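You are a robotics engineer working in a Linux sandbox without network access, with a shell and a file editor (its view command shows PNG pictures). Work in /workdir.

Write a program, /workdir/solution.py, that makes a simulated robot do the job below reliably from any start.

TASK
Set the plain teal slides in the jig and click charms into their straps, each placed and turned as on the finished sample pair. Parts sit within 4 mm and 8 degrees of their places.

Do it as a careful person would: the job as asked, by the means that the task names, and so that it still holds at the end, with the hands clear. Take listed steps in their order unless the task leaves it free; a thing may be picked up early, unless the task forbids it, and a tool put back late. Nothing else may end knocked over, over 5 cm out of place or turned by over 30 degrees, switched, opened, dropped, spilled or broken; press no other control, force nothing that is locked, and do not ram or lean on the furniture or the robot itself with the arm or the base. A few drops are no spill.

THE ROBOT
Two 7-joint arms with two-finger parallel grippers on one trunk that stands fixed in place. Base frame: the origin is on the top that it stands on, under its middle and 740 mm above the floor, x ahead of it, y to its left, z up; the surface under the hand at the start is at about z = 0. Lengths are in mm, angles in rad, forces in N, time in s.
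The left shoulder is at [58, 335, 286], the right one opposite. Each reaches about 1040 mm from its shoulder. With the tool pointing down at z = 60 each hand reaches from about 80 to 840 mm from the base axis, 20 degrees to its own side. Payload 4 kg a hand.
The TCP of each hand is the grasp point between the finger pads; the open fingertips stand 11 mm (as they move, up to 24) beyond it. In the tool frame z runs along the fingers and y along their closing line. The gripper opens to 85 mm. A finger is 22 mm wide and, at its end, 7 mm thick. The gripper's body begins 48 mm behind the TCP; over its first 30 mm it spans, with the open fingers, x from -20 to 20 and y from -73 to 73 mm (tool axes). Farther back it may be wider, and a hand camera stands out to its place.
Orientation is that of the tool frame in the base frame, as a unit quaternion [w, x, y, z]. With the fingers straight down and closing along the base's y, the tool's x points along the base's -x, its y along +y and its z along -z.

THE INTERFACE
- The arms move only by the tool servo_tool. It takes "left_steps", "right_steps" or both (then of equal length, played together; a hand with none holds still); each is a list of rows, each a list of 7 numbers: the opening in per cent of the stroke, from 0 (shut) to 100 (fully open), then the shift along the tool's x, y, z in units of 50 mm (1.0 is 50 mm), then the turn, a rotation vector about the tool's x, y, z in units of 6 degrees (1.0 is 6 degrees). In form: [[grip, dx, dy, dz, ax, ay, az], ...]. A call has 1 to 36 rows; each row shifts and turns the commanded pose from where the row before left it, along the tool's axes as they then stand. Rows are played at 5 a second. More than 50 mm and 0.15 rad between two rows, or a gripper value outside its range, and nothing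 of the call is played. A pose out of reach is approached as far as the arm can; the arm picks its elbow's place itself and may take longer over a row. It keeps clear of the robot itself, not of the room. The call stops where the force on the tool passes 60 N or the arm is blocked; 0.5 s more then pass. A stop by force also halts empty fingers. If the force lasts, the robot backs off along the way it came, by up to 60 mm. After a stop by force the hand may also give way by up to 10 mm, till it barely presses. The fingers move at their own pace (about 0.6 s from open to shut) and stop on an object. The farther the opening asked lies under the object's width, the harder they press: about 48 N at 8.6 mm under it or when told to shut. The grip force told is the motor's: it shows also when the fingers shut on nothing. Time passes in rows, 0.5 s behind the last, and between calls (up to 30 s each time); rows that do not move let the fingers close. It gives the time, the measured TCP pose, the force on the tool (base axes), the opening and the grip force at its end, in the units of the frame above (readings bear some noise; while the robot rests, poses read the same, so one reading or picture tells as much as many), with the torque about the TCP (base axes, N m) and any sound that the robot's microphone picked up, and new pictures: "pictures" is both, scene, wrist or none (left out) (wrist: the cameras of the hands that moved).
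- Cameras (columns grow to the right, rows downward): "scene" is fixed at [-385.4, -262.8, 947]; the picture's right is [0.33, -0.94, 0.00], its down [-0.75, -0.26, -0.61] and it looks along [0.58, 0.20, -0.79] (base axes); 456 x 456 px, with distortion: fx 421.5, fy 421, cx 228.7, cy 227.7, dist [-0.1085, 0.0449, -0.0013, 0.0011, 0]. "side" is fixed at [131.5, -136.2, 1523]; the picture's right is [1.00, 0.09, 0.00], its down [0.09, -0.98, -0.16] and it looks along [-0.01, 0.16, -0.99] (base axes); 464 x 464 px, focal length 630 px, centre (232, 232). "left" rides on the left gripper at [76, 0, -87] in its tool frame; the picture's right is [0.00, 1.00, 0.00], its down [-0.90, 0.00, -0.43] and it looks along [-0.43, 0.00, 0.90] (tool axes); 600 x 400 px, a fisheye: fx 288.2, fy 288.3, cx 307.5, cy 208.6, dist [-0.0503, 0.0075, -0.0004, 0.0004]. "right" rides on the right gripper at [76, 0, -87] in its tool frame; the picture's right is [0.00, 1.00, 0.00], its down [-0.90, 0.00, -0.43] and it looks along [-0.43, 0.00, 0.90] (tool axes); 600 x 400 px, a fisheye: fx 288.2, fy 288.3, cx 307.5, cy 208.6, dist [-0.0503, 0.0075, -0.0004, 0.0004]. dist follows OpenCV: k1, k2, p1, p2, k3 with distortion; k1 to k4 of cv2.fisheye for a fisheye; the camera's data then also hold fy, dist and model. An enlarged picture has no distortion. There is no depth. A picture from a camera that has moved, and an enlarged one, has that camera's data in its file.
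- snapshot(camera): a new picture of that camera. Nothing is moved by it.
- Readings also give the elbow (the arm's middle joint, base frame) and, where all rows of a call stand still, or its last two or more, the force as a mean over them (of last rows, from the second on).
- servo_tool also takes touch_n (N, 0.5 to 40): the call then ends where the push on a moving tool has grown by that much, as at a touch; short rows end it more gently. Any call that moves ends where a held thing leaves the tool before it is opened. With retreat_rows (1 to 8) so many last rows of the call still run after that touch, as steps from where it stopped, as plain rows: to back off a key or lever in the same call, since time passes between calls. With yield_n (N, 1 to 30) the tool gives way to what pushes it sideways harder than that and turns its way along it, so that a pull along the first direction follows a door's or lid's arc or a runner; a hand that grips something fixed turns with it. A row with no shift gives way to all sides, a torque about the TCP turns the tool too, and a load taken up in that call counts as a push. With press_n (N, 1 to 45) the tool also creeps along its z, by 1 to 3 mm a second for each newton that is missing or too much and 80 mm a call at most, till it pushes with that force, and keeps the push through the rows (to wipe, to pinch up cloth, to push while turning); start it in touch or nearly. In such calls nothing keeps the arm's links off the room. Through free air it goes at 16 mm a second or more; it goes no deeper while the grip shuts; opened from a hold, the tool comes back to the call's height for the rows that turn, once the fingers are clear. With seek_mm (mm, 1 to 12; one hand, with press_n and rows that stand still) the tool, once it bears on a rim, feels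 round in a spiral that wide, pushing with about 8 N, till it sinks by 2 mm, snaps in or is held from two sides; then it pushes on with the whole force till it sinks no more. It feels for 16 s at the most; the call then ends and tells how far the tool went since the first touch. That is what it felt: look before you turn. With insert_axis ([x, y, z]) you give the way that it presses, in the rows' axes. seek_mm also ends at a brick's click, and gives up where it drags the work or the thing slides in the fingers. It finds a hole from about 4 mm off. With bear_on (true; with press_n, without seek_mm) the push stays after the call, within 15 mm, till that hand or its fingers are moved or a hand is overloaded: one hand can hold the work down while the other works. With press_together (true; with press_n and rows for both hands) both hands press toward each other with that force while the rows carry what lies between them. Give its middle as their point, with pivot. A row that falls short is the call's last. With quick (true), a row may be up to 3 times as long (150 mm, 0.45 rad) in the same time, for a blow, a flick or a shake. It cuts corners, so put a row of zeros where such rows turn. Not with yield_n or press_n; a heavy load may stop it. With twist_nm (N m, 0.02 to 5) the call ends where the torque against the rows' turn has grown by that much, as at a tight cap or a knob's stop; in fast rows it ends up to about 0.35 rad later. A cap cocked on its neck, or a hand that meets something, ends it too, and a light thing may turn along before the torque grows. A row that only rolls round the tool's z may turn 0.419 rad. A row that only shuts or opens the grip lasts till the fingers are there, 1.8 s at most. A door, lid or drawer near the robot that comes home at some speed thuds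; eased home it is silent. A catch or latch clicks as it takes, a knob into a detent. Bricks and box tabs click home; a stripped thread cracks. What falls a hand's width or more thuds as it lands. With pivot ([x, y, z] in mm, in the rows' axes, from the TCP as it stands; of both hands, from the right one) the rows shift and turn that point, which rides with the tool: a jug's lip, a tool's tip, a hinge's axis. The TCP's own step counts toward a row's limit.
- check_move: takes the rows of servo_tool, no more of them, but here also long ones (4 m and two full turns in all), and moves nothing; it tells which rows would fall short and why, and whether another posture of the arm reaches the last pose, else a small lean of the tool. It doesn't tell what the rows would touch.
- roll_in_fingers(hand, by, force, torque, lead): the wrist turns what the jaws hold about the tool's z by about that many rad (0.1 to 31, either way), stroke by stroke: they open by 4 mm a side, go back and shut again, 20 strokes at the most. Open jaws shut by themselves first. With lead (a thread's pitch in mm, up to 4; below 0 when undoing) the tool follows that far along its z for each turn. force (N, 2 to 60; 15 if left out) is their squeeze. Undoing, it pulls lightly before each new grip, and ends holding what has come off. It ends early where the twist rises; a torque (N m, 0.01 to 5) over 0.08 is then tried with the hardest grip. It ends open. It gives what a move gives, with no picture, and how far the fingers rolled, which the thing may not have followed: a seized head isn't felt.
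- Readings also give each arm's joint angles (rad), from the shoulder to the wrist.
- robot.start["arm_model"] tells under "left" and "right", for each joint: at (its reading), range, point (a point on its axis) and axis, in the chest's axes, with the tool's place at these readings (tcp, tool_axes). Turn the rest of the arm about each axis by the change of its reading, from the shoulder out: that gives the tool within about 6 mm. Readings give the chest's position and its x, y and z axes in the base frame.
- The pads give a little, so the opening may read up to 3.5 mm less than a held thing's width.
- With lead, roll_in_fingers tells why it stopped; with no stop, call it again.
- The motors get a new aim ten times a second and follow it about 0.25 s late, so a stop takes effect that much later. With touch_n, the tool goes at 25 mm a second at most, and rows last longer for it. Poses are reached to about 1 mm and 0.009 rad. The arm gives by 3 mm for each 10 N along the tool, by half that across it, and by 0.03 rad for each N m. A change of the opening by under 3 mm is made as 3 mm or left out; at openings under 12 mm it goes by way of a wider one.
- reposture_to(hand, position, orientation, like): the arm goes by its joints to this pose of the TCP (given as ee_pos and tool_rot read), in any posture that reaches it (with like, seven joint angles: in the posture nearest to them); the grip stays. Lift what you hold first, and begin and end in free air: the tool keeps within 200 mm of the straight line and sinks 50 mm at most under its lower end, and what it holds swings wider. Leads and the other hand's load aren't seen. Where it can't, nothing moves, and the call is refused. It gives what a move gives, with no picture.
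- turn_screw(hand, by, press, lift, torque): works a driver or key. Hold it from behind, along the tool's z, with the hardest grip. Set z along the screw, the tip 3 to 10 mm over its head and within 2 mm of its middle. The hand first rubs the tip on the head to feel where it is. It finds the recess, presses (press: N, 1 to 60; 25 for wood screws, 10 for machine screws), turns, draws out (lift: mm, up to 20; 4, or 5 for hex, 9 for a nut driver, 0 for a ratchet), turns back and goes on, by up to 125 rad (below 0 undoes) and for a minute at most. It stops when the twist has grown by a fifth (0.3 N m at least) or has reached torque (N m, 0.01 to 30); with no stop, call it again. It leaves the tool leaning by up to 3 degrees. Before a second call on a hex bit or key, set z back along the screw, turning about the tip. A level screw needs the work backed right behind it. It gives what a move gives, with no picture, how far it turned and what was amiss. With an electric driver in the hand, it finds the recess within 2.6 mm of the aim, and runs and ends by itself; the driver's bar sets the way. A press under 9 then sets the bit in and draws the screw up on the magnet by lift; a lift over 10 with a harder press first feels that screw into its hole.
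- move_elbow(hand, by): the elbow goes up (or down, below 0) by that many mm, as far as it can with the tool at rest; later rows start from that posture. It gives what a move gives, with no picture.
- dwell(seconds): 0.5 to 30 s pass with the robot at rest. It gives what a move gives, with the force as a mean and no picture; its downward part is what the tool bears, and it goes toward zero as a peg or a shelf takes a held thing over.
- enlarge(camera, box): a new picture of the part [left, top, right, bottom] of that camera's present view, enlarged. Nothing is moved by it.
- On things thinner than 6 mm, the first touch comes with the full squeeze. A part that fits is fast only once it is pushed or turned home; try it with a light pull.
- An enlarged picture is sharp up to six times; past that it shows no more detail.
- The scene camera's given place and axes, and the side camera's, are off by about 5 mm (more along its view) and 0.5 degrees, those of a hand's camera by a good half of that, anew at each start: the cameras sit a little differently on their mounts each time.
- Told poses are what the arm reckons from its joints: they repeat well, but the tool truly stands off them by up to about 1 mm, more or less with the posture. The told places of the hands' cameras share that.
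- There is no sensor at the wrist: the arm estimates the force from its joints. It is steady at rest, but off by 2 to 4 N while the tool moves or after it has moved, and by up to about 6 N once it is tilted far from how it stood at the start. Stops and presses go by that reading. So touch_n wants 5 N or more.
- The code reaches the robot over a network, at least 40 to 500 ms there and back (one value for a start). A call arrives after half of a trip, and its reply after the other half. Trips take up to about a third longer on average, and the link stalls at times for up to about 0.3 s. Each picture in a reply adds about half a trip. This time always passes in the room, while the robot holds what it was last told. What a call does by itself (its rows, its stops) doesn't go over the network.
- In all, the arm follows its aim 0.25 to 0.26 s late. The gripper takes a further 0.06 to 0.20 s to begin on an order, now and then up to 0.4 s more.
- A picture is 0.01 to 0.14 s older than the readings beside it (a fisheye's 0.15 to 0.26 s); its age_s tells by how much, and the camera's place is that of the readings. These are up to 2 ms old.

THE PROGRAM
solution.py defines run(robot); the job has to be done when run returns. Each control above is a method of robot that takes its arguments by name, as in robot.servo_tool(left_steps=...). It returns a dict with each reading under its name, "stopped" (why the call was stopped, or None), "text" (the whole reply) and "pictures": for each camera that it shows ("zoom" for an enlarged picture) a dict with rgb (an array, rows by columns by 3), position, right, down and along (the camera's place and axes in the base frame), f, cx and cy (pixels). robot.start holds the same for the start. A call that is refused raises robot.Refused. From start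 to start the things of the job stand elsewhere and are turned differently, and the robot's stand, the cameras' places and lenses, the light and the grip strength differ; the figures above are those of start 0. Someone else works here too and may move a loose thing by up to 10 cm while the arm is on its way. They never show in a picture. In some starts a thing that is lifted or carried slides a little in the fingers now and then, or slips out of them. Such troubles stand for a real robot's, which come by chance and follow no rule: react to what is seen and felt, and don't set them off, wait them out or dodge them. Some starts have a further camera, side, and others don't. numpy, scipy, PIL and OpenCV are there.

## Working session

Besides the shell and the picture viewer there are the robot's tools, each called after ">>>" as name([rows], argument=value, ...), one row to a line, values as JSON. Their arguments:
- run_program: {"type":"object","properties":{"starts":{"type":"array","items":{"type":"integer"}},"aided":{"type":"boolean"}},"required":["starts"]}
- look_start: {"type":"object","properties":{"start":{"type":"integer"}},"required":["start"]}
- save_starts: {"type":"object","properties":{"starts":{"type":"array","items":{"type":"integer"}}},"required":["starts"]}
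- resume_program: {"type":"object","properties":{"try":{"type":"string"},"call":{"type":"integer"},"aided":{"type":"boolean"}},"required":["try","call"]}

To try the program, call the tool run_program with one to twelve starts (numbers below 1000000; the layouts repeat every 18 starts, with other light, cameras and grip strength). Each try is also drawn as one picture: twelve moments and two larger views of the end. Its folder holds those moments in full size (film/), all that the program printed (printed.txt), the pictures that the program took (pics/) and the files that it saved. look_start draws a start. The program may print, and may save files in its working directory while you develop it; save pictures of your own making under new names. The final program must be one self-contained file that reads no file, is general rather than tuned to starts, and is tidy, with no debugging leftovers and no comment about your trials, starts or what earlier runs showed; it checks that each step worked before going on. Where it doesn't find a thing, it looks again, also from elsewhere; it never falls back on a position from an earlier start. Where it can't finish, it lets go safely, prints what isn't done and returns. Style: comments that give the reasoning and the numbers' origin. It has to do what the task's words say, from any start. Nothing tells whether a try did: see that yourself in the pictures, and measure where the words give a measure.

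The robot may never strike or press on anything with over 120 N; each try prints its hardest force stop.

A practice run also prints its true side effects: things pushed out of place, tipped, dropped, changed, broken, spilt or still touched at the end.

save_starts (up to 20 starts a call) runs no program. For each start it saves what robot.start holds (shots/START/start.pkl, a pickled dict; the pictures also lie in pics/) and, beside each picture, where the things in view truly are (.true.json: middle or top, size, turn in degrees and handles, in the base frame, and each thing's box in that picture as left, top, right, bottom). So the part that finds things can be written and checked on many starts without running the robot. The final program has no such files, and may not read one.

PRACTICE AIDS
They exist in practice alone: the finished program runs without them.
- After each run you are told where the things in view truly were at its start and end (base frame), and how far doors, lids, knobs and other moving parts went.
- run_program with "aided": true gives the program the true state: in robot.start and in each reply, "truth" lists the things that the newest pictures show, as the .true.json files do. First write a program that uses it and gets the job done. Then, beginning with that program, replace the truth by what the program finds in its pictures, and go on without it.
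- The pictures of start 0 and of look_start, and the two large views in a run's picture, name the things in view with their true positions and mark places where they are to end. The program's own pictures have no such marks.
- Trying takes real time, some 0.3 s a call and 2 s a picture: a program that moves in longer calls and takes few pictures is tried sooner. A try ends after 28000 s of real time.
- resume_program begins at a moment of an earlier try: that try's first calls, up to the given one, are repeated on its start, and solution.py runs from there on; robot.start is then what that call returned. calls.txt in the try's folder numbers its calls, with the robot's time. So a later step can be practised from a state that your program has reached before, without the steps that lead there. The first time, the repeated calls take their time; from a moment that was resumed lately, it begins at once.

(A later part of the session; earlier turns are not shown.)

View /tmp/m1.png

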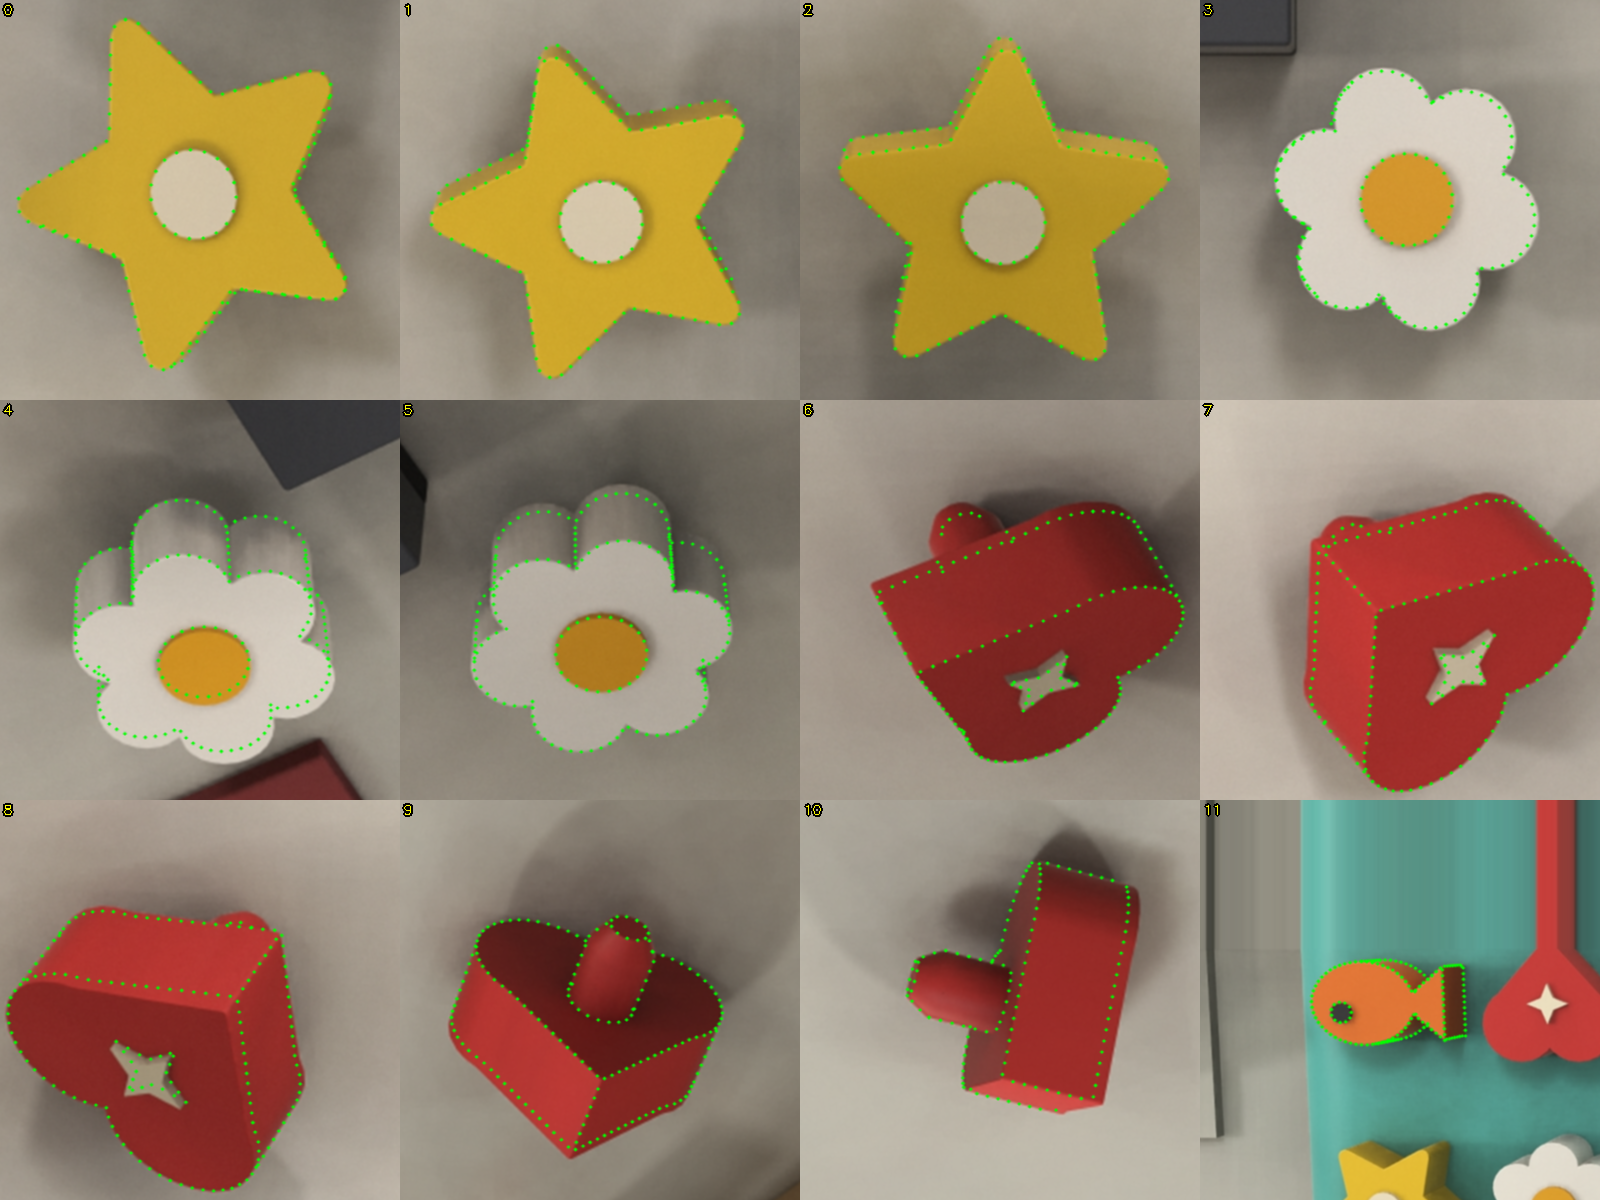

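```bash
cd /workdir && ls -la . dev runs && cat dev/mk.sh && cat dev/p1_geom.py dev/p2_parts.py dev/p3_vision.py
```

```text
.:
total 52
drwxr-xr-x  7 agent agent 4096 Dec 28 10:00 .
drwxr-xr-x 22 root  root  4096 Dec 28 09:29 ..
-rw-r--r--  1 agent agent 2530 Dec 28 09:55 cam.py
drwxr-xr-x  2 agent agent 4096 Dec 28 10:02 dev
-rw-r--r--  1 agent agent  833 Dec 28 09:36 mont.py
drwxr-xr-x  2 agent agent 4096 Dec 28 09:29 pics
drwxr-xr-x  6 agent agent 4096 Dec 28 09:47 runs
drwxr-xr-x 20 agent agent 4096 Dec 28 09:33 shots
-rw-r--r--  1 agent agent 8337 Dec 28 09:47 solution.py
drwxr-xr-x  3 agent agent 4096 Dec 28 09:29 start0

dev:
total 60
drwxr-xr-x 2 agent agent 4096 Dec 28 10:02 .
drwxr-xr-x 7 agent agent 4096 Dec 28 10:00 ..
-rw-r--r-- 1 agent agent  566 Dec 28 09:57 dbg.py
-rw-r--r-- 1 agent agent  196 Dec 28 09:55 he_left.pkl
-rw-r--r-- 1 agent agent  196 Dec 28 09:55 he_right.pkl
-rwxr-xr-x 1 agent agent   55 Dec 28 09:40 mk.sh
-rw-r--r-- 1 agent agent 3136 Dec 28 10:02 p1_geom.py
-rw-r--r-- 1 agent agent 8087 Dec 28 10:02 p2_parts.py
-rw-r--r-- 1 agent agent 4365 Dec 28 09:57 p3_vision.py
-rw-r--r-- 1 agent agent 1198 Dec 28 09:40 x1.py
-rw-r--r-- 1 agent agent 1831 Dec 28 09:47 x2.py
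-rw-r--r-- 1 agent agent 2796 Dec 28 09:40 x_base.py
-rw-r--r-- 1 agent agent 3710 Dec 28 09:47 x_kin.py

runs:
total 24
drwxr-xr-x 6 agent agent 4096 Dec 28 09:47 .
drwxr-xr-x 7 agent agent 4096 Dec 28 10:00 ..
drwxr-xr-x 3 agent agent 4096 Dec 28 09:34 002_start1
drwxr-xr-x 4 agent agent 4096 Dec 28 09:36 003_start0
drwxr-xr-x 4 agent agent 4096 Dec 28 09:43 004_start0
drwxr-xr-x 4 agent agent 4096 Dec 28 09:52 005_start0
#!/bin/bash
cd /workdir/dev; cat "$@" > ../solution.py
from functools import lru_cache

import cv2
import numpy as np
from scipy.ndimage import maximum_filter1d
from scipy.spatial.transform import Rotation

# ---------------------------------------------------------------------------------------------
# Geometry.  Lengths are in mm.  A pose is a 4 x 4 matrix; most helpers also take stacks of them.
# ---------------------------------------------------------------------------------------------

EX, EY, EZ = np.eye(3)
rad, deg = np.radians, np.degrees


def norm(v):
    return np.linalg.norm(v, axis=-1)


def unit(v):
    return v / np.maximum(norm(v), 1e-9)[..., None]


def turn(axis, angle):
    """Rotation matrices about one axis."""
    K = np.cross(np.eye(3), unit(np.asarray(axis, float)))
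    a = np.asarray(angle, float)[..., None, None]
    return np.eye(3) + np.sin(a) * K + (1 - np.cos(a)) * (K @ K)


def pose_of(R=np.eye(3), p=(0, 0, 0)):
    p = np.asarray(p, float)
    T = np.zeros(np.broadcast_shapes(R.shape[:-2], p.shape[:-1]) + (4, 4))
    T[..., :3, :3], T[..., :3, 3], T[..., 3, 3] = R, p, 1
    return T


def shift(x, y, z):
    return pose_of(p=(x, y, z))


def flat_pose(x, y, z, yaw):
    return pose_of(turn(EZ, yaw), (x, y, z))


def rot(T):
    return T[..., :3, :3]


def pos(T):
    return T[..., :3, 3]


def inv(T):
    return np.linalg.inv(T)


def carry(T, points):
    """Points (n x 3) taken from a pose's own frame to the frame that it is given in."""
    return points @ np.swapaxes(rot(T), -1, -2) + pos(T)[..., None, :]


def moved(T, by):
    return pose_of(rot(T), pos(T) + by)


def rotvec(R):
    return Rotation.from_matrix(R).as_rotvec()


def from_rotvec(v):
    return Rotation.from_rotvec(v).as_matrix()


def yaw_of(T):
    return np.arctan2(T[..., 1, 0], T[..., 0, 0])


def wrap(angle, period=2 * np.pi):
    return (angle + period / 2) % period - period / 2


def grid(*axes):
    return np.stack(np.meshgrid(*axes, indexing="ij"), -1).reshape(-1, len(axes))


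def at_height(xy, z):
    return np.column_stack([xy, np.broadcast_to(z, len(xy))])


def circle(radius, centre=(0, 0), n=48):
    a = np.arange(n) * 2 * np.pi / n
    return np.column_stack([np.cos(a), np.sin(a)]) * radius + centre


def along(line, step, closed=True):
    """Evenly spaced points on a polyline, and its direction at each."""
    line = np.asarray(line, float)
    if closed:
        line = np.vstack([line, line[:1]])
    run = np.r_[0, np.cumsum(norm(np.diff(line, axis=0)))]
    n = max(1, round(run[-1] / step))
    s = (np.arange(n) + 0.5) * run[-1] / n

    def point(at):
        return np.column_stack([np.interp(at, run, c) for c in line.T])

    return point(s), unit(point(s + step / 4) - point(s - step / 4))


def edges_of(lines, step, closed=True):
    """Several polylines as one array of rows [x, y, z, direction]."""
    return np.vstack([np.hstack(along(line, step, closed)) for line in lines])


def box_distance(points, low, high):
    """Signed distance of points from an axis-parallel box."""
    d = np.maximum(np.asarray(low) - points, points - np.asarray(high))
    return norm(np.maximum(d, 0)) + np.minimum(d.max(-1), 0)


# ---------------------------------------------------------------------------------------------
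# The gripper and the parts.  Sizes are from the robot's description, or were measured on
# enlarged pictures from the hand cameras.
# ---------------------------------------------------------------------------------------------

STROKE = 85.0       # the gripper's widest opening
PAD_HALF = 11.0     # half a finger's width
DOWN = np.diag([-1.0, 1.0, -1.0])   # fingers straight down, closing along the base's y


def fingertip(gap):
    """How far the tips stand beyond the TCP: they swing on 57.5 mm links, from 11 to 24.5 mm."""
    return np.sqrt(57.5 ** 2 - (gap / 2 - 5.5) ** 2) - 33


def gripper_boxes(gap):
    """The hand as boxes (low corner, high corner) in the tool frame; the first four are thin."""
    h, tip = gap / 2, fingertip(gap)
    finger = [((-PAD_HALF, h, tip - 37.5), (PAD_HALF, h + 7.5, tip)),     # pad
              ((-7.5, h + 6, tip - 40), (7.5, h + 13.5, tip - 6)),        # its backing
              ((-15, h + 1, tip - 60), (15, h + 33, tip - 39)),           # knuckle
              ((-20, min(h, 10), -92), (20, max(66, h + 33), -55))]       # links
    both = [box for (a, b) in finger
            for box in ((a, b), ((a[0], -b[1], a[2]), (b[0], -a[1], b[2])))]
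    return np.array(both + [((-20, -42, -102), (20, 42, -48)),            # palm
                            ((-56, -17, -123), (-30, 17, -84)),           # connector
                            ((35, -15, -125), (98, 15, -83)),             # camera
                            ((30, -45, -170), (76, 45, -134))])           # wrist module


def box_skin(low, high, step):
    axes = [np.linspace(a, b, int(np.ceil((b - a) / step)) + 1) for a, b in zip(low, high)]
    points = grid(*axes)
    return points[box_distance(points, low, high) > -1e-6]


@lru_cache(maxsize=None)
def gripper_skin(gap):
    """Rows [x, y, z, margin] on the hand: the fingers need little room, the rest gets more."""
    boxes = gripper_boxes(gap)
    fingers = np.vstack([box_skin(*box, 5.5) for box in boxes[:4]])
    body = np.vstack([box_skin(*box, 17) for box in boxes[4:]]
                     + [at_height(circle(38, n=14), z) for z in range(-102, -230, -25)])
    return np.vstack([at_height(fingers, 0), at_height(body, 4)])


def pad_edges(gap):
    """The edges of both pads that a hand's own camera sees sharply, in the tool frame."""
    h, tip, x = gap / 2, fingertip(gap), PAD_HALF
    lines = np.array([[(x, h + 1.54, tip - 36), (x, h + 1.54, tip - 6)],      # light strip, inside
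                      [(x, h + 6.57, tip - 36), (x, h + 6.57, tip - 14)],     # and outside
                      [(x, h + 2, tip - 37.5), (x, h + 6, tip - 37.5)],       # its rear end
                      [(x - 1, h + 1, tip - 1.94), (x - 1, h + 6, tip - 1.94)],   # rounded tip
                      [(-x, h, tip - 34), (-x, h, tip - 6)]])                 # far edge
    return edges_of([*lines, *(lines * (1, -1, 1))], 0.7, closed=False)


def spikes(n, outer, inner):
    """A star's outline, with one point up."""
    return circle(1, n=2 * n)[:, ::-1] * np.tile([outer, inner], n)[:, None]


HEAD = 8.0          # thickness of a charm's head
PEG = 8.0           # length of the peg under it
PEG_RADIUS = 3.0    # it tapers to 1.7 mm over its last 2 mm
EMBLEM = 0.8        # the emblem stands this far out of the face


class Shape:
    """A kind of charm.  Its frame: origin where the peg meets the head, z out of the face."""

    SCALE = 20      # cells per mm of the outline's distance table
    HALF = 16       # which reaches this many mm from the peg

    def __init__(self, name, pieces, emblem, symmetry, grips, rounding=0.0):
        self.name, self.symmetry, self.grips = name, symmetry, rad(grips)
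        size = 2 * self.HALF * self.SCALE + 1
        cells = np.zeros((size, size), np.uint8)
        for piece in pieces:
            corners = np.round((np.array(piece) + self.HALF) * self.SCALE * 16).astype(np.int32)
            cv2.fillPoly(cells, [corners], 1, shift=4)
        if rounding:
            width = 2 * round(rounding * self.SCALE) + 1
            disc = cv2.getStructuringElement(cv2.MORPH_ELLIPSE, (width, width))
            cells = cv2.morphologyEx(cells, cv2.MORPH_OPEN, disc)
        inside, outside = (cv2.distanceTransform(c, cv2.DIST_L2, 0) for c in (cells, 1 - cells))
        self.table = (outside - inside) / self.SCALE
        contour = cv2.findContours(cells, cv2.RETR_EXTERNAL, cv2.CHAIN_APPROX_NONE)[0][0]
        self.outline = contour[::-1, 0] / self.SCALE - self.HALF      # counter-clockwise
        self.rim, heading = along(self.outline, 0.2)
        heading = unit(np.roll(self.rim, -1, 0) - np.roll(self.rim, 1, 0))
        self.outward = heading[:, ::-1] * (1, -1)
        self.bend = np.arccos(np.clip(np.sum(np.roll(heading, 2, 0) * np.roll(heading, -2, 0), 1),
                                      -1, 1))
        self.corners = (self.bend > 0.9) & (self.bend == maximum_filter1d(self.bend, 9, mode="wrap"))
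        self.emblem = np.array(emblem)
        self.fixed_edges = np.vstack([
            edges_of([at_height(self.outline, z) for z in (0, HEAD)], 1.0),
            edges_of([at_height(self.emblem, HEAD + EMBLEM), at_height(circle(1.7), -PEG),
                      at_height(circle(PEG_RADIUS), 0)], 1.0)])
        self.skin = np.vstack([at_height(self.rim[::8], z) for z in (0, HEAD / 2, HEAD)]
                              + [at_height(circle(r, n=8), z)
                                 for r, z in ((1.7, -PEG), (PEG_RADIUS, 2 - PEG), (PEG_RADIUS, -3))]
                              + [at_height(self.emblem[::4], HEAD + EMBLEM)])

    def distance(self, points):
        """Signed distance (roughly) of points in the charm's frame from the charm."""
        xy, z = points[..., :2], points[..., 2]
        near = np.clip(xy, -self.HALF, self.HALF)
        cell = np.round((near + self.HALF) * self.SCALE).astype(int)
        head = np.maximum(self.table[cell[..., 1], cell[..., 0]] + norm(xy - near),
                          np.abs(z - HEAD / 2) - HEAD / 2)
        radius = np.interp(z, (-PEG, 2 - PEG), (1.7, PEG_RADIUS))
        return np.minimum(head, np.maximum(norm(xy) - radius, np.abs(z + PEG / 2 - 1) - PEG / 2 - 1))

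    def edges_from(self, eye):
        """Creases and outlines that can be seen from a point given in the charm's frame."""
        facing = np.sum(self.outward * (eye[:2] - self.rim), 1) > 0
        upright = self.corners | ((facing != np.roll(facing, 1)) & (self.bend < 0.9))
        upright &= ~np.roll(upright, 1) & ~np.roll(upright, 2)
        walls = [(*xy, z, 0, 0, 1) for xy in self.rim[upright] for z in np.arange(1, HEAD)]
        side = np.cross(unit(eye * (1, 1, 0) + 1e-6), EZ)
        peg = edges_of([[s * 1.7 - PEG * EZ, s * PEG_RADIUS + (2 - PEG) * EZ, s * PEG_RADIUS]
                        for s in (side, -side)], 1.0, closed=False)
        e = np.vstack([self.fixed_edges, peg, np.reshape(walls, (-1, 6))])
        sight = unit(eye - e[:, :3])
        steps = np.array([0.5, 1, 1.7, 2.5, 3.5, 5, 6.5, 8, 10, 12, 14, 17, 20])
        clear = self.distance(e[:, None, :3] + sight[:, None] * steps[:, None]).min(1) > -0.17
        return e[clear & (norm(np.cross(sight, e[:, 3:])) > 0.3)]

    def edges(self, view, pose):
        return self.edges_from(carry(inv(pose), view.eye[None])[0])


# grips: the closing lines (degrees from the charm's x) on which flat pads hold a head squarely.
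SHAPES = {shape.name: shape for shape in (
    Shape("heart", [circle(6.5, (5, 3.5)), circle(6.5, (-5, 3.5)),
                    [(0, -11.5), (10.6, 0.4), (0, 4), (-10.6, 0.4)]],
          spikes(4, 3.5, 1.2), 1, (90, 0)),
    Shape("fish", [circle(np.array([8.9, 7.1]), (2.5, 0)), [(-11.4, 6.3), (-11.4, -6.3), (-4, 0)]],
          circle(1.75, (5.9, 1.5)), 1, (90, 0)),
    Shape("star", [spikes(5, 14.2, 7.0)], circle(3.05), 5, range(18, 180, 36), rounding=1.2),
    Shape("flower", [circle(7.2)] + [circle(4.3, c) for c in circle(7.2, n=6)[:, ::-1]],
          circle(4.0), 6, (0, 60, 120)))}


# ---------------------------------------------------------------------------------------------
# Pictures
# ---------------------------------------------------------------------------------------------

def camera_pose(picture):
    axes = np.column_stack([picture[k] for k in ("right", "down", "along")])
    return pose_of(Rotation.from_matrix(axes).as_matrix(), picture["position"])


class View:
    """An enlarged (so undistorted) picture, with the pose of the camera that took it."""

    def __init__(self, picture, pose):
        self.rgb = cv2.GaussianBlur(picture["rgb"].astype(np.float32), (0, 0), 0.7)
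        self.f, self.centre = picture["f"], np.array([picture["cx"], picture["cy"]]) - 0.5
        self.pose = pose

    @property
    def eye(self):
        return pos(self.pose)

    def pixel(self, points):
        local = (points - self.eye) @ rot(self.pose)
        return local[..., :2] / np.maximum(local[..., 2:], 1e-3) * self.f + self.centre

    def shows(self, points):
        uv = self.pixel(points)
        return np.all((uv > 2) & (uv < np.array(self.rgb.shape[1::-1]) - 3), -1)

    def colours(self, points):
        """The picture's colours at a two-dimensional array of points."""
        uv = self.pixel(points).astype(np.float32)
        return cv2.remap(self.rgb, uv[..., 0], uv[..., 1], cv2.INTER_LINEAR,
                         borderMode=cv2.BORDER_REPLICATE)


def find_edges(view, points, directions, reach):
    """Looks across each expected edge for a step in colour, up to reach mm away.

    Returns the direction searched, the step's offset along it, and its contrast in grey levels.
    """
    across = unit(np.cross(points - view.eye, directions))
    pixel = np.median(norm(points - view.eye)) / view.f
    step = max(reach / 10, 0.7 * pixel)
    n = max(3, round(reach / step))
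    s = np.arange(-n - 1, n + 2) * step
    line = points[:, None] + across[:, None] * s[:, None]
    profile = sum(view.colours(line + directions[:, None] * k * step) for k in (-1.5, 0, 1.5)) / 3
    contrast = norm(profile[:, 2:] - profile[:, :-2]) / 3 ** 0.5
    peak = (contrast[:, 1:-1] >= contrast[:, :-2]) & (contrast[:, 1:-1] >= contrast[:, 2:])
    nearness = np.exp(-(s[2:-2] / (n * step)) ** 2)
    k = np.argmax(peak * contrast[:, 1:-1] / (contrast[:, 1:-1] + 15) * nearness, 1) + 1
    i = np.arange(len(points))
    a, b, c = contrast[i, k - 1], contrast[i, k], contrast[i, k + 1]
    offset = s[k + 1] + step * np.clip((c - a) / np.maximum(4 * b - 2 * a - 2 * c, 1e-6), -1, 1)
    return across, offset, b * peak[i, k - 1] * view.shows(points)


def fit_pose(edges, views, pose, reaches, doubt=(20, 1.0), prior=None):
    """Moves a pose until the thing's edges lie on those in the pictures.

    edges(view, pose) gives the edges that this view should show, in the thing's frame.  The
    search narrows by reaches (mm).  doubt is how far the prior pose may be off (mm, rad; one
    number each, or one per axis).  Returns the pose and the share of the edges that was found.
    """
    prior = pose if prior is None else prior
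    stiffness = np.r_[np.ones(3) / np.square(doubt[0]), np.ones(3) / np.square(doubt[1])]
    share = 0.0
    for reach in reaches:
        rows, offsets, weights = [], [], []
        for view in views:
            e = edges(view, pose)
            if len(e) < 4:
                continue
            points = carry(pose, e[:, :3])
            across, offset, contrast = find_edges(view, points, e[:, 3:] @ rot(pose).T, reach)
            rows.append(np.hstack([across, np.cross(points - pos(pose), across)]))
            offsets.append(offset)
            weights.append(contrast ** 2 / (contrast ** 2 + 5 ** 2))    # grain gives 1 to 3 levels
        if not rows:
            return pose, 0.0
        J, b, w0 = np.vstack(rows), np.concatenate(offsets), np.concatenate(weights)
        back = np.r_[pos(prior) - pos(pose), rotvec(rot(prior) @ rot(pose).T)]
        x = np.zeros(6)
        for scale in reach * np.array([0.8, 0.4, 0.3]):
            w = w0 / (1 + ((b - J @ x) / scale) ** 2) ** 2 / max(scale, 0.3) ** 2
            x = np.linalg.solve(J.T * w @ J + np.diag(stiffness), J.T @ (w * b) + stiffness * back)
        share = np.mean((w0 > 0.4) & (np.abs(b - J @ x) < reach / 2))
        pose = pose_of(from_rotvec(x[3:]) @ rot(pose), pos(pose) + x[:3])
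    return pose, share
```

```bash
cd /workdir && cat dev/x_base.py dev/x_kin.py dev/x2.py dev/dbg.py mont.py cam.py /tmp/tab.py
```

```text
import numpy as np, pickle, cv2
from scipy.spatial.transform import Rotation as Rot
def quat2R(q): return Rot.from_quat([q[1],q[2],q[3],q[0]]).as_matrix()
DOWN=np.diag([-1.,1,-1])
def Rz(a): return Rot.from_euler('z',a,degrees=True).as_matrix()
def Ry(a): return Rot.from_euler('y',a,degrees=True).as_matrix()
def Rx(a): return Rot.from_euler('x',a,degrees=True).as_matrix()
def project(p,X):
    X=np.asarray(X,float)-p['position']
    x=X@p['right']; y=X@p['down']; z=X@p['along']
    m=p.get('model'); fy=p.get('fy',p['f'])
    if m=='fisheye':
        r=np.hypot(x,y)+1e-9; th=np.arctan2(r,z); k=p['dist']; t2=th*th
        s=th*(1+t2*(k[0]+t2*(k[1]+t2*(k[2]+t2*k[3]))))/r; a,b=x*s,y*s
    else:
        z=np.maximum(z,1e-3); a,b=x/z,y/z
    return np.stack([a*p['f']+p['cx'],b*fy+p['cy']],-1)
class B:
    def __init__(s,robot):
        s.r=robot; s.last=robot.start; s.cam={}; s.log=[]; s.g={'left':100,'right':100}
        for h in('left','right'):
            p=robot.start['pictures'].get(h)
            if p is None: p=robot.snapshot(camera=h)['pictures'][h]
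            t,R=s.pose(h)
            s.cam[h]=dict(p,position=R.T@(p['position']-t),right=R.T@p['right'],down=R.T@p['down'],along=R.T@p['along'])
    def pose(s,h): return np.array(s.last[h+'_ee_pos']),quat2R(s.last[h+'_tool_rot'])
    def move(s,h,p,R=None,g=None,step=45,rest=2,**kw):
        p0,R0=s.pose(h)
        if R is None: R=R0
        if g is not None: s.g[h]=g
        g=s.g[h]
        rv=Rot.from_matrix(R0.T@R).as_rotvec(); d=np.array(p)-p0
        n=int(max(1,np.ceil(np.linalg.norm(d)/step),np.ceil(np.linalg.norm(rv)/0.14)))
        rows=[];Rc=R0
        for i in range(n):
            rows.append([g,*(Rc.T@d/n/50),*(np.degrees(rv/n)/6)])
            Rc=Rc@Rot.from_rotvec(rv/n).as_matrix()
        rows+= [[g,0,0,0,0,0,0]]*rest
        s.last=s.r.servo_tool(**{h+'_steps':[[float(x) for x in r] for r in rows]},**kw)
        t,Rn=s.pose(h); e=np.linalg.norm(t-p)
        if e>2 or s.last['stopped']: print('short',h,np.round(p),t,s.last['stopped'],s.last['text'].split('clock')[0])
        return s.last
    def zoom(s,h,X,rad,tag=''):
        t,R=s.pose(h); Xl=R.T@(np.array(X,float)-t); c=s.cam[h]
        u,v=project(c,Xl); w=max(8,c['f']*np.arctan(rad/np.linalg.norm(Xl-c['position'])))
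        box=[int(max(0,u-w)),int(max(0,v-w)),int(min(600,u+w)),int(min(400,v+w))]
        z=s.r.enlarge(camera=h,box=box); p=z['pictures']['zoom']
        s.log.append(dict(p,hand=h,tag=tag,t=t,R=R,box=box,q=s.last[h+'_joint angles'],gap=s.last[h+'_finger_gap']))
        return p
    def look(s,h,X,dist,R,rad,tag='',off=0):
        c=s.cam[h]; a=Ry(off)@c['along']
        s.move(h,np.array(X)-R@(c['position']+a*dist),R)
        return s.zoom(h,X,rad,tag)
    def save(s): pickle.dump(s.log,open('log.pkl','wb'))
def turn(axis, angle):
    x, y, z = np.asarray(axis, float) / np.linalg.norm(axis)
    K = np.array([[0, -z, y], [z, 0, -x], [-y, x, 0]])
    a = np.asarray(angle, float)[..., None, None]
    return np.eye(3) + np.sin(a) * K + (1 - np.cos(a)) * (K @ K)
def unit(v): return v / np.maximum(np.linalg.norm(v, axis=-1, keepdims=True), 1e-9)
EX,EY,EZ=np.eye(3)
def zyz(M):
    return np.arctan2(M[:,1,2],M[:,0,2]), np.arccos(np.clip(M[:,2,2],-1,1)), np.arctan2(M[:,2,1],-M[:,2,0])
class Arm:
    def __init__(s, m, chest):
        s.at=np.array(m['at']); s.axis=unit(np.array(m['axis'])); s.point=np.array(m['point'])+chest
        s.tcp=np.array(m['tcp'])+chest; s.tool=Rot.from_matrix(np.array(m['tool_axes']).T).as_matrix(); s.lo,s.hi=np.array(m['range']).T
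        R,p,ax,pt=s.fk(np.zeros((1,7)))
        s.R0=R[0]; s.sign=np.sign([ax[0,i,1 if i%2 else 2] for i in range(7)])
        s.shoulder=np.array([*pt[0,0,:2],pt[0,1,2]]); s.upper=pt[0,3,2]-pt[0,1,2]; s.fore=pt[0,5,2]-pt[0,3,2]; s.hand=p[0,2]-pt[0,5,2]
    def fk(s,q):
        n=len(q); R=np.tile(np.eye(3),(n,1,1)); t=np.zeros((n,3)); ax=[];pt=[]
        for i in range(7):
            ax.append(R@s.axis[i]); pt.append(R@s.point[i]+t)
            R=R@turn(s.axis[i],q[:,i]-s.at[i]); t=pt[-1]-R@s.point[i]
        return R@s.tool,R@s.tcp+t,np.stack(ax,1),np.stack(pt,1)
    def ik(s,p,R,sw):
        w=p-R[:,:,2]*s.hand-s.shoulder; d=np.linalg.norm(w,axis=1); u=unit(w)
        up=unit(EZ-u*u[:,2:]); e=up*np.cos(sw)[:,None]+np.cross(u,up)*np.sin(sw)[:,None]
        a=np.arccos(np.clip((s.upper**2+d*d-s.fore**2)/(2*s.upper*d),-1,.999))[:,None]
        z=u*np.cos(a)+e*np.sin(a); y=np.cross(e,u); A=np.stack([np.cross(y,z),y,z],2)
        bend=np.arccos(np.clip((d*d-s.upper**2-s.fore**2)/(2*s.upper*s.fore),-1,.999))
        W=(A@turn(EY,bend)).transpose(0,2,1)@R@s.R0.T
        q=np.stack([*zyz(A),bend,*zyz(W)],1)*s.sign
        for _ in range(5):
            Rq,pq,ax,pt=s.fk(q)
            err=np.hstack([(p-pq)/300,Rot.from_matrix(R@Rq.transpose(0,2,1)).as_rotvec()])
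            J=np.concatenate([np.cross(ax,pq[:,None]-pt)/300,ax],2)
            q=q+(J@np.linalg.solve(J.transpose(0,2,1)@J+1e-4*np.eye(6),err[...,None]))[...,0]
        q=(q+np.pi)%(2*np.pi)-np.pi
        return q,np.where(np.abs(err).max(1)<2e-3,np.minimum(q-s.lo,s.hi-q).min(1),-1)
def R2quat(R):
    x,y,z,w=Rot.from_matrix(R).as_quat(); return [float(w),float(x),float(y),float(z)]
class B2(B):
    def __init__(s,robot):
        B.__init__(s,robot); s.arm={h:Arm(robot.start['arm_model'][h],np.array(robot.start['chest position'])) for h in('left','right')}
    def solve(s,h,p,R):
        sw=np.radians(np.arange(-60,61,15.)); n=len(sw)
        q,m=s.arm[h].ik(np.tile(np.array(p,float),(n,1)),np.tile(R,(n,1,1)),sw)
        c=np.abs(sw)-10*np.minimum(m,.25); k=np.argmin(c)
        return q[k] if m[k]>.04 else None
    def go(s,h,p,R):
        q=s.solve(h,p,R)
        if q is None: print('no ik',h,np.round(p)); return False
        t=s.last['clock']
        try: s.last=s.r.reposture_to(hand=h,position=[float(x) for x in p],orientation=R2quat(R),like=[float(x) for x in q])
        except s.r.Refused as e: print('refused',h,np.round(p),np.round(q,2),e); return False
        if s.verbose: print('go',h,np.round(p),np.round(s.pose(h)[0]-p,1),'dq',np.round(np.array(s.last[h+'_joint angles'])-q,2),'dt',round(s.last['clock']-t,1),s.last['stopped'],s.last['text'].split('clock')[0])
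        return True
    verbose=True
    def look(s,h,X,dist,R,rad,tag='',off=0):
        c=s.cam[h]; a=Ry(off)@c['along']
        if s.go(h,np.array(X)-R@(c['position']+a*dist),R): return s.zoom(h,X,rad,tag)
    def grip(s,h,mm): return s.move(h,s.pose(h)[0],None,g=mm/.85,rest=4)
def run(robot):
    b=B2(robot)
    for h in b.arm: a=b.arm[h]; print(a.sign,a.shoulder,a.upper,a.fore,a.hand,a.R0.round(2))
    b.go('left',[350,300,330],DOWN)
    # own fingers
    b.go('right',[350,-330,60],DOWN)
    for g in (85,40,12,0):
        b.grip('right',g); t,R=b.pose('right'); b.zoom('right',t+R@[0,0,5],max(30,g/2+22),'fingers')
    for g in (85,40,0):
        b.grip('right',g); b.move('right',[400,-330,30],DOWN); r=b.move('right',[400,-330,0],DOWN,step=3,rest=0,touch_n=6)
        print('touch',g,r['right_ee_pos'],r['right_force'],r['right_finger_gap'],r['clock']); b.move('right',[400,-330,40],DOWN)
    b.go('right',[400,-100,300],DOWN)
    for yaw in (0,90):
        b.go('right',[400,-100,300],Rz(yaw)@DOWN)
        for g in (85,30):
            b.grip('right',g)
            b.look('left',[400,-100,370],420,Rz(-90)@DOWN@Ry(-64.6),130,'gripper')
    b.go('right',[400,-330,300],DOWN); b.grip('right',85)
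    b.look('left',[0,0,60],420,Rz(-130)@DOWN@Ry(-30),160,'post')
    b.look('left',[0,0,300],600,Rz(-130)@DOWN@Ry(-55),400,'post')
    b.look('left',[60,-330,100],550,Rz(-110)@DOWN@Ry(-30),200,'base')
    b.look('left',[387,458,30],260,Rz(56+90)@DOWN@Ry(-35),120,'slide')
    b.look('left',[387,458,30],260,Rz(56)@DOWN@Ry(-35),70,'slide')
    b.look('left',[387,458,30],330,Rz(56)@DOWN@Ry(25.4),120,'slide')
    b.look('left',[584,-175,46],330,Rz(-90)@DOWN@Ry(-25),120,'sign')
    for yaw,tilt in [(-90,25),(-45,-10),(-135,-10)]:
        b.look('left',[155,-52,11],200,Rz(yaw)@DOWN@Ry(tilt),20,'heart90')
    b.go('left',[350,300,330],DOWN)
    for yaw,tilt in [(180,25),(135,10),(-135,10)]:
        b.look('right',[163,-286,7],200,Rz(yaw)@DOWN@Ry(tilt),20,'fish90')
    for yaw,tilt in [(0,25),(60,-10),(-30,-10)]:
        b.look('right',[457,-95,9],200,Rz(yaw)@DOWN@Ry(tilt),20,'flower')
    b.save()
import sys,pickle,json,glob,os,time
sys.path.insert(0,'/workdir')
from mont import mont
np.set_printoptions(precision=2,suppress=True,linewidth=170)
def draw(view,e,pose,col=(0,255,0),im=None,gamma=1):
    if im is None: im=np.ascontiguousarray((255*(np.clip(view.rgb,0,255)/255)**gamma).astype(np.uint8)[:,:,::-1])
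    for u in view.pixel(carry(pose,e[:,:3])): 
        if np.abs(u).max()<3000: cv2.circle(im,(int(u[0]*16),int(u[1]*16)),18,col,-1,cv2.LINE_AA,4)
    return im
def lib(*names):
    for n in names: exec(open(f'/workdir/dev/{n}.py').read(),globals())
import sys,cv2,numpy as np
def mont(files,out,cols=3,size=600,labels=None):
    ims=[]
    for i,f in enumerate(files):
        im=cv2.imread(f) if isinstance(f,str) else f
        s=size/max(im.shape[:2]); im=cv2.resize(im,None,fx=s,fy=s,interpolation=cv2.INTER_AREA if s<1 else cv2.INTER_CUBIC)
        c=np.zeros((size,size,3),np.uint8); c[:im.shape[0],:im.shape[1]]=im[:size,:size]
        l=labels[i] if labels else (f.split('/')[-1] if isinstance(f,str) else str(i))
        cv2.putText(c,l,(3,14),0,0.45,(0,0,0),3);cv2.putText(c,l,(3,14),0,0.45,(0,255,255),1)
        ims.append(c)
    while len(ims)%cols: ims.append(np.zeros_like(ims[0]))
    cv2.imwrite(out,np.vstack([np.hstack(ims[i:i+cols]) for i in range(0,len(ims),cols)]))
if __name__=='__main__':
    mont(sys.argv[4:],sys.argv[1],int(sys.argv[2]),int(sys.argv[3]))
import numpy as np, cv2, json, pickle
def load(path):
    d=json.load(open(path.replace('.png','.json'))); d={k:(np.array(v) if isinstance(v,list) else v) for k,v in d.items()}
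    d['rgb']=cv2.imread(path)[:,:,::-1].copy(); return d
def project(p,X):
    X=np.asarray(X,float)-p['position']
    x=X@p['right']; y=X@p['down']; z=X@p['along']
    m=p.get('model'); fy=p.get('fy',p['f'])
    if m=='fisheye':
        r=np.hypot(x,y)+1e-9; th=np.arctan2(r,z); k=p['dist']; t2=th*th
        s=th*(1+t2*(k[0]+t2*(k[1]+t2*(k[2]+t2*k[3]))))/r; a,b=x*s,y*s
    else:
        z=np.maximum(z,1e-3); a,b=x/z,y/z
        if m=='radial':
            k=p['dist']; r2=a*a+b*b; s=1+r2*(k[0]+r2*(k[1]+r2*k[4]))
            a,b=a*s+2*k[2]*a*b+k[3]*(r2+2*a*a), b*s+k[2]*(r2+2*b*b)+2*k[3]*a*b
    return np.stack([a*p['f']+p['cx'],b*fy+p['cy']],-1)
def ortho(p,x0,x1,y0,y1,z,res):
    # picture up = +x, left = +y
    xs=np.arange(x1,x0,-res); ys=np.arange(y1,y0,-res)
    X=np.stack([*np.meshgrid(xs,ys,indexing='ij'),np.full((len(xs),len(ys)),z)],-1)
    uv=project(p,X).astype(np.float32)
    return cv2.remap(p['rgb'],uv[...,0],uv[...,1],cv2.INTER_CUBIC)
from scipy.spatial.transform import Rotation as Rot
def cor(p,x=None):
    if x is None: x=pickle.load(open(f"/workdir/dev/he_{p['hand']}.pkl",'rb'))
    Rc=np.stack([p['right'],p['down'],p['along']],1)
    Rn=Rc@Rot.from_rotvec(x[3:6]/100).as_matrix()
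    return dict(p,position=p['position']+p['R']@x[:3],right=Rn[:,0],down=Rn[:,1],along=Rn[:,2])
def plane(p,o,u,v,ur,vr,res,grid=20,gamma=1):
    us=np.arange(ur[0],ur[1],res); vs=np.arange(vr[0],vr[1],res)
    X=np.array(o)+us[None,:,None]*np.array(u)+vs[:,None,None]*np.array(v)
    uv=project(p,X).astype(np.float32); im=cv2.remap(p['rgb'],uv[...,0],uv[...,1],cv2.INTER_CUBIC)[:,:,::-1].copy()
    im=(255*(im/255.)**gamma).astype(np.uint8)
    if grid:
      for a in range(-1000,1000,grid):
        x=int(round((a-ur[0])/res)); y=int(round((a-vr[0])/res))
        if 0<=x<im.shape[1]: im[::3,x]=(255,0,255); cv2.putText(im,str(a),(x+2,12),0,.35,(0,0,255))
        if 0<=y<im.shape[0]: im[y,::3]=(255,0,255); cv2.putText(im,str(a),(2,y-2),0,.35,(0,0,255))
    return im
def ray(p,uv):
    d=p['along']+p['right']*(uv[0]-p['cx'])/p['f']+p['down']*(uv[1]-p['cy'])/p['f']; return d/np.linalg.norm(d)
def tri(obs):
    A=0;b=0
    for p,uv in obs:
        d=ray(p,uv); M=np.eye(3)-np.outer(d,d); A=A+M; b=b+M@p['position']
    return np.linalg.solve(A,b)
def atz(p,uv,z):
    d=ray(p,uv); return p['position']+d*(z-p['position'][2])/d[2]
import json,glob,pickle
for s in range(18):
    seen={}
    for f in glob.glob(f'shots/{s}/pics/*.true.json'):
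        d=json.load(open(f))
        for k in d:
            if k not in('time_s','things'): print('extra',k,d[k])
        for t in d['things']:
            seen[(t['name'],tuple(t['centre']))]=t
    st=pickle.load(open(f'shots/{s}/start.pkl','rb'))
    print('== start',s,st['left_ee_pos'],st['right_ee_pos'],list(st['pictures']), st['pictures']['scene']['position'], st['chest position'], st['arm_model']['left']['point'][1], st['pictures']['left']['rgb'].shape)
    for k in sorted(seen):
        t=seen[k]
        ex={a:b for a,b in t.items() if a not in('name','centre','size','yaw','tilt','foot_top_z','box')}
        print('  ',t['name'],t['centre'],t['size'],t['yaw'],t['tilt'],t['foot_top_z'],ex or '')
```

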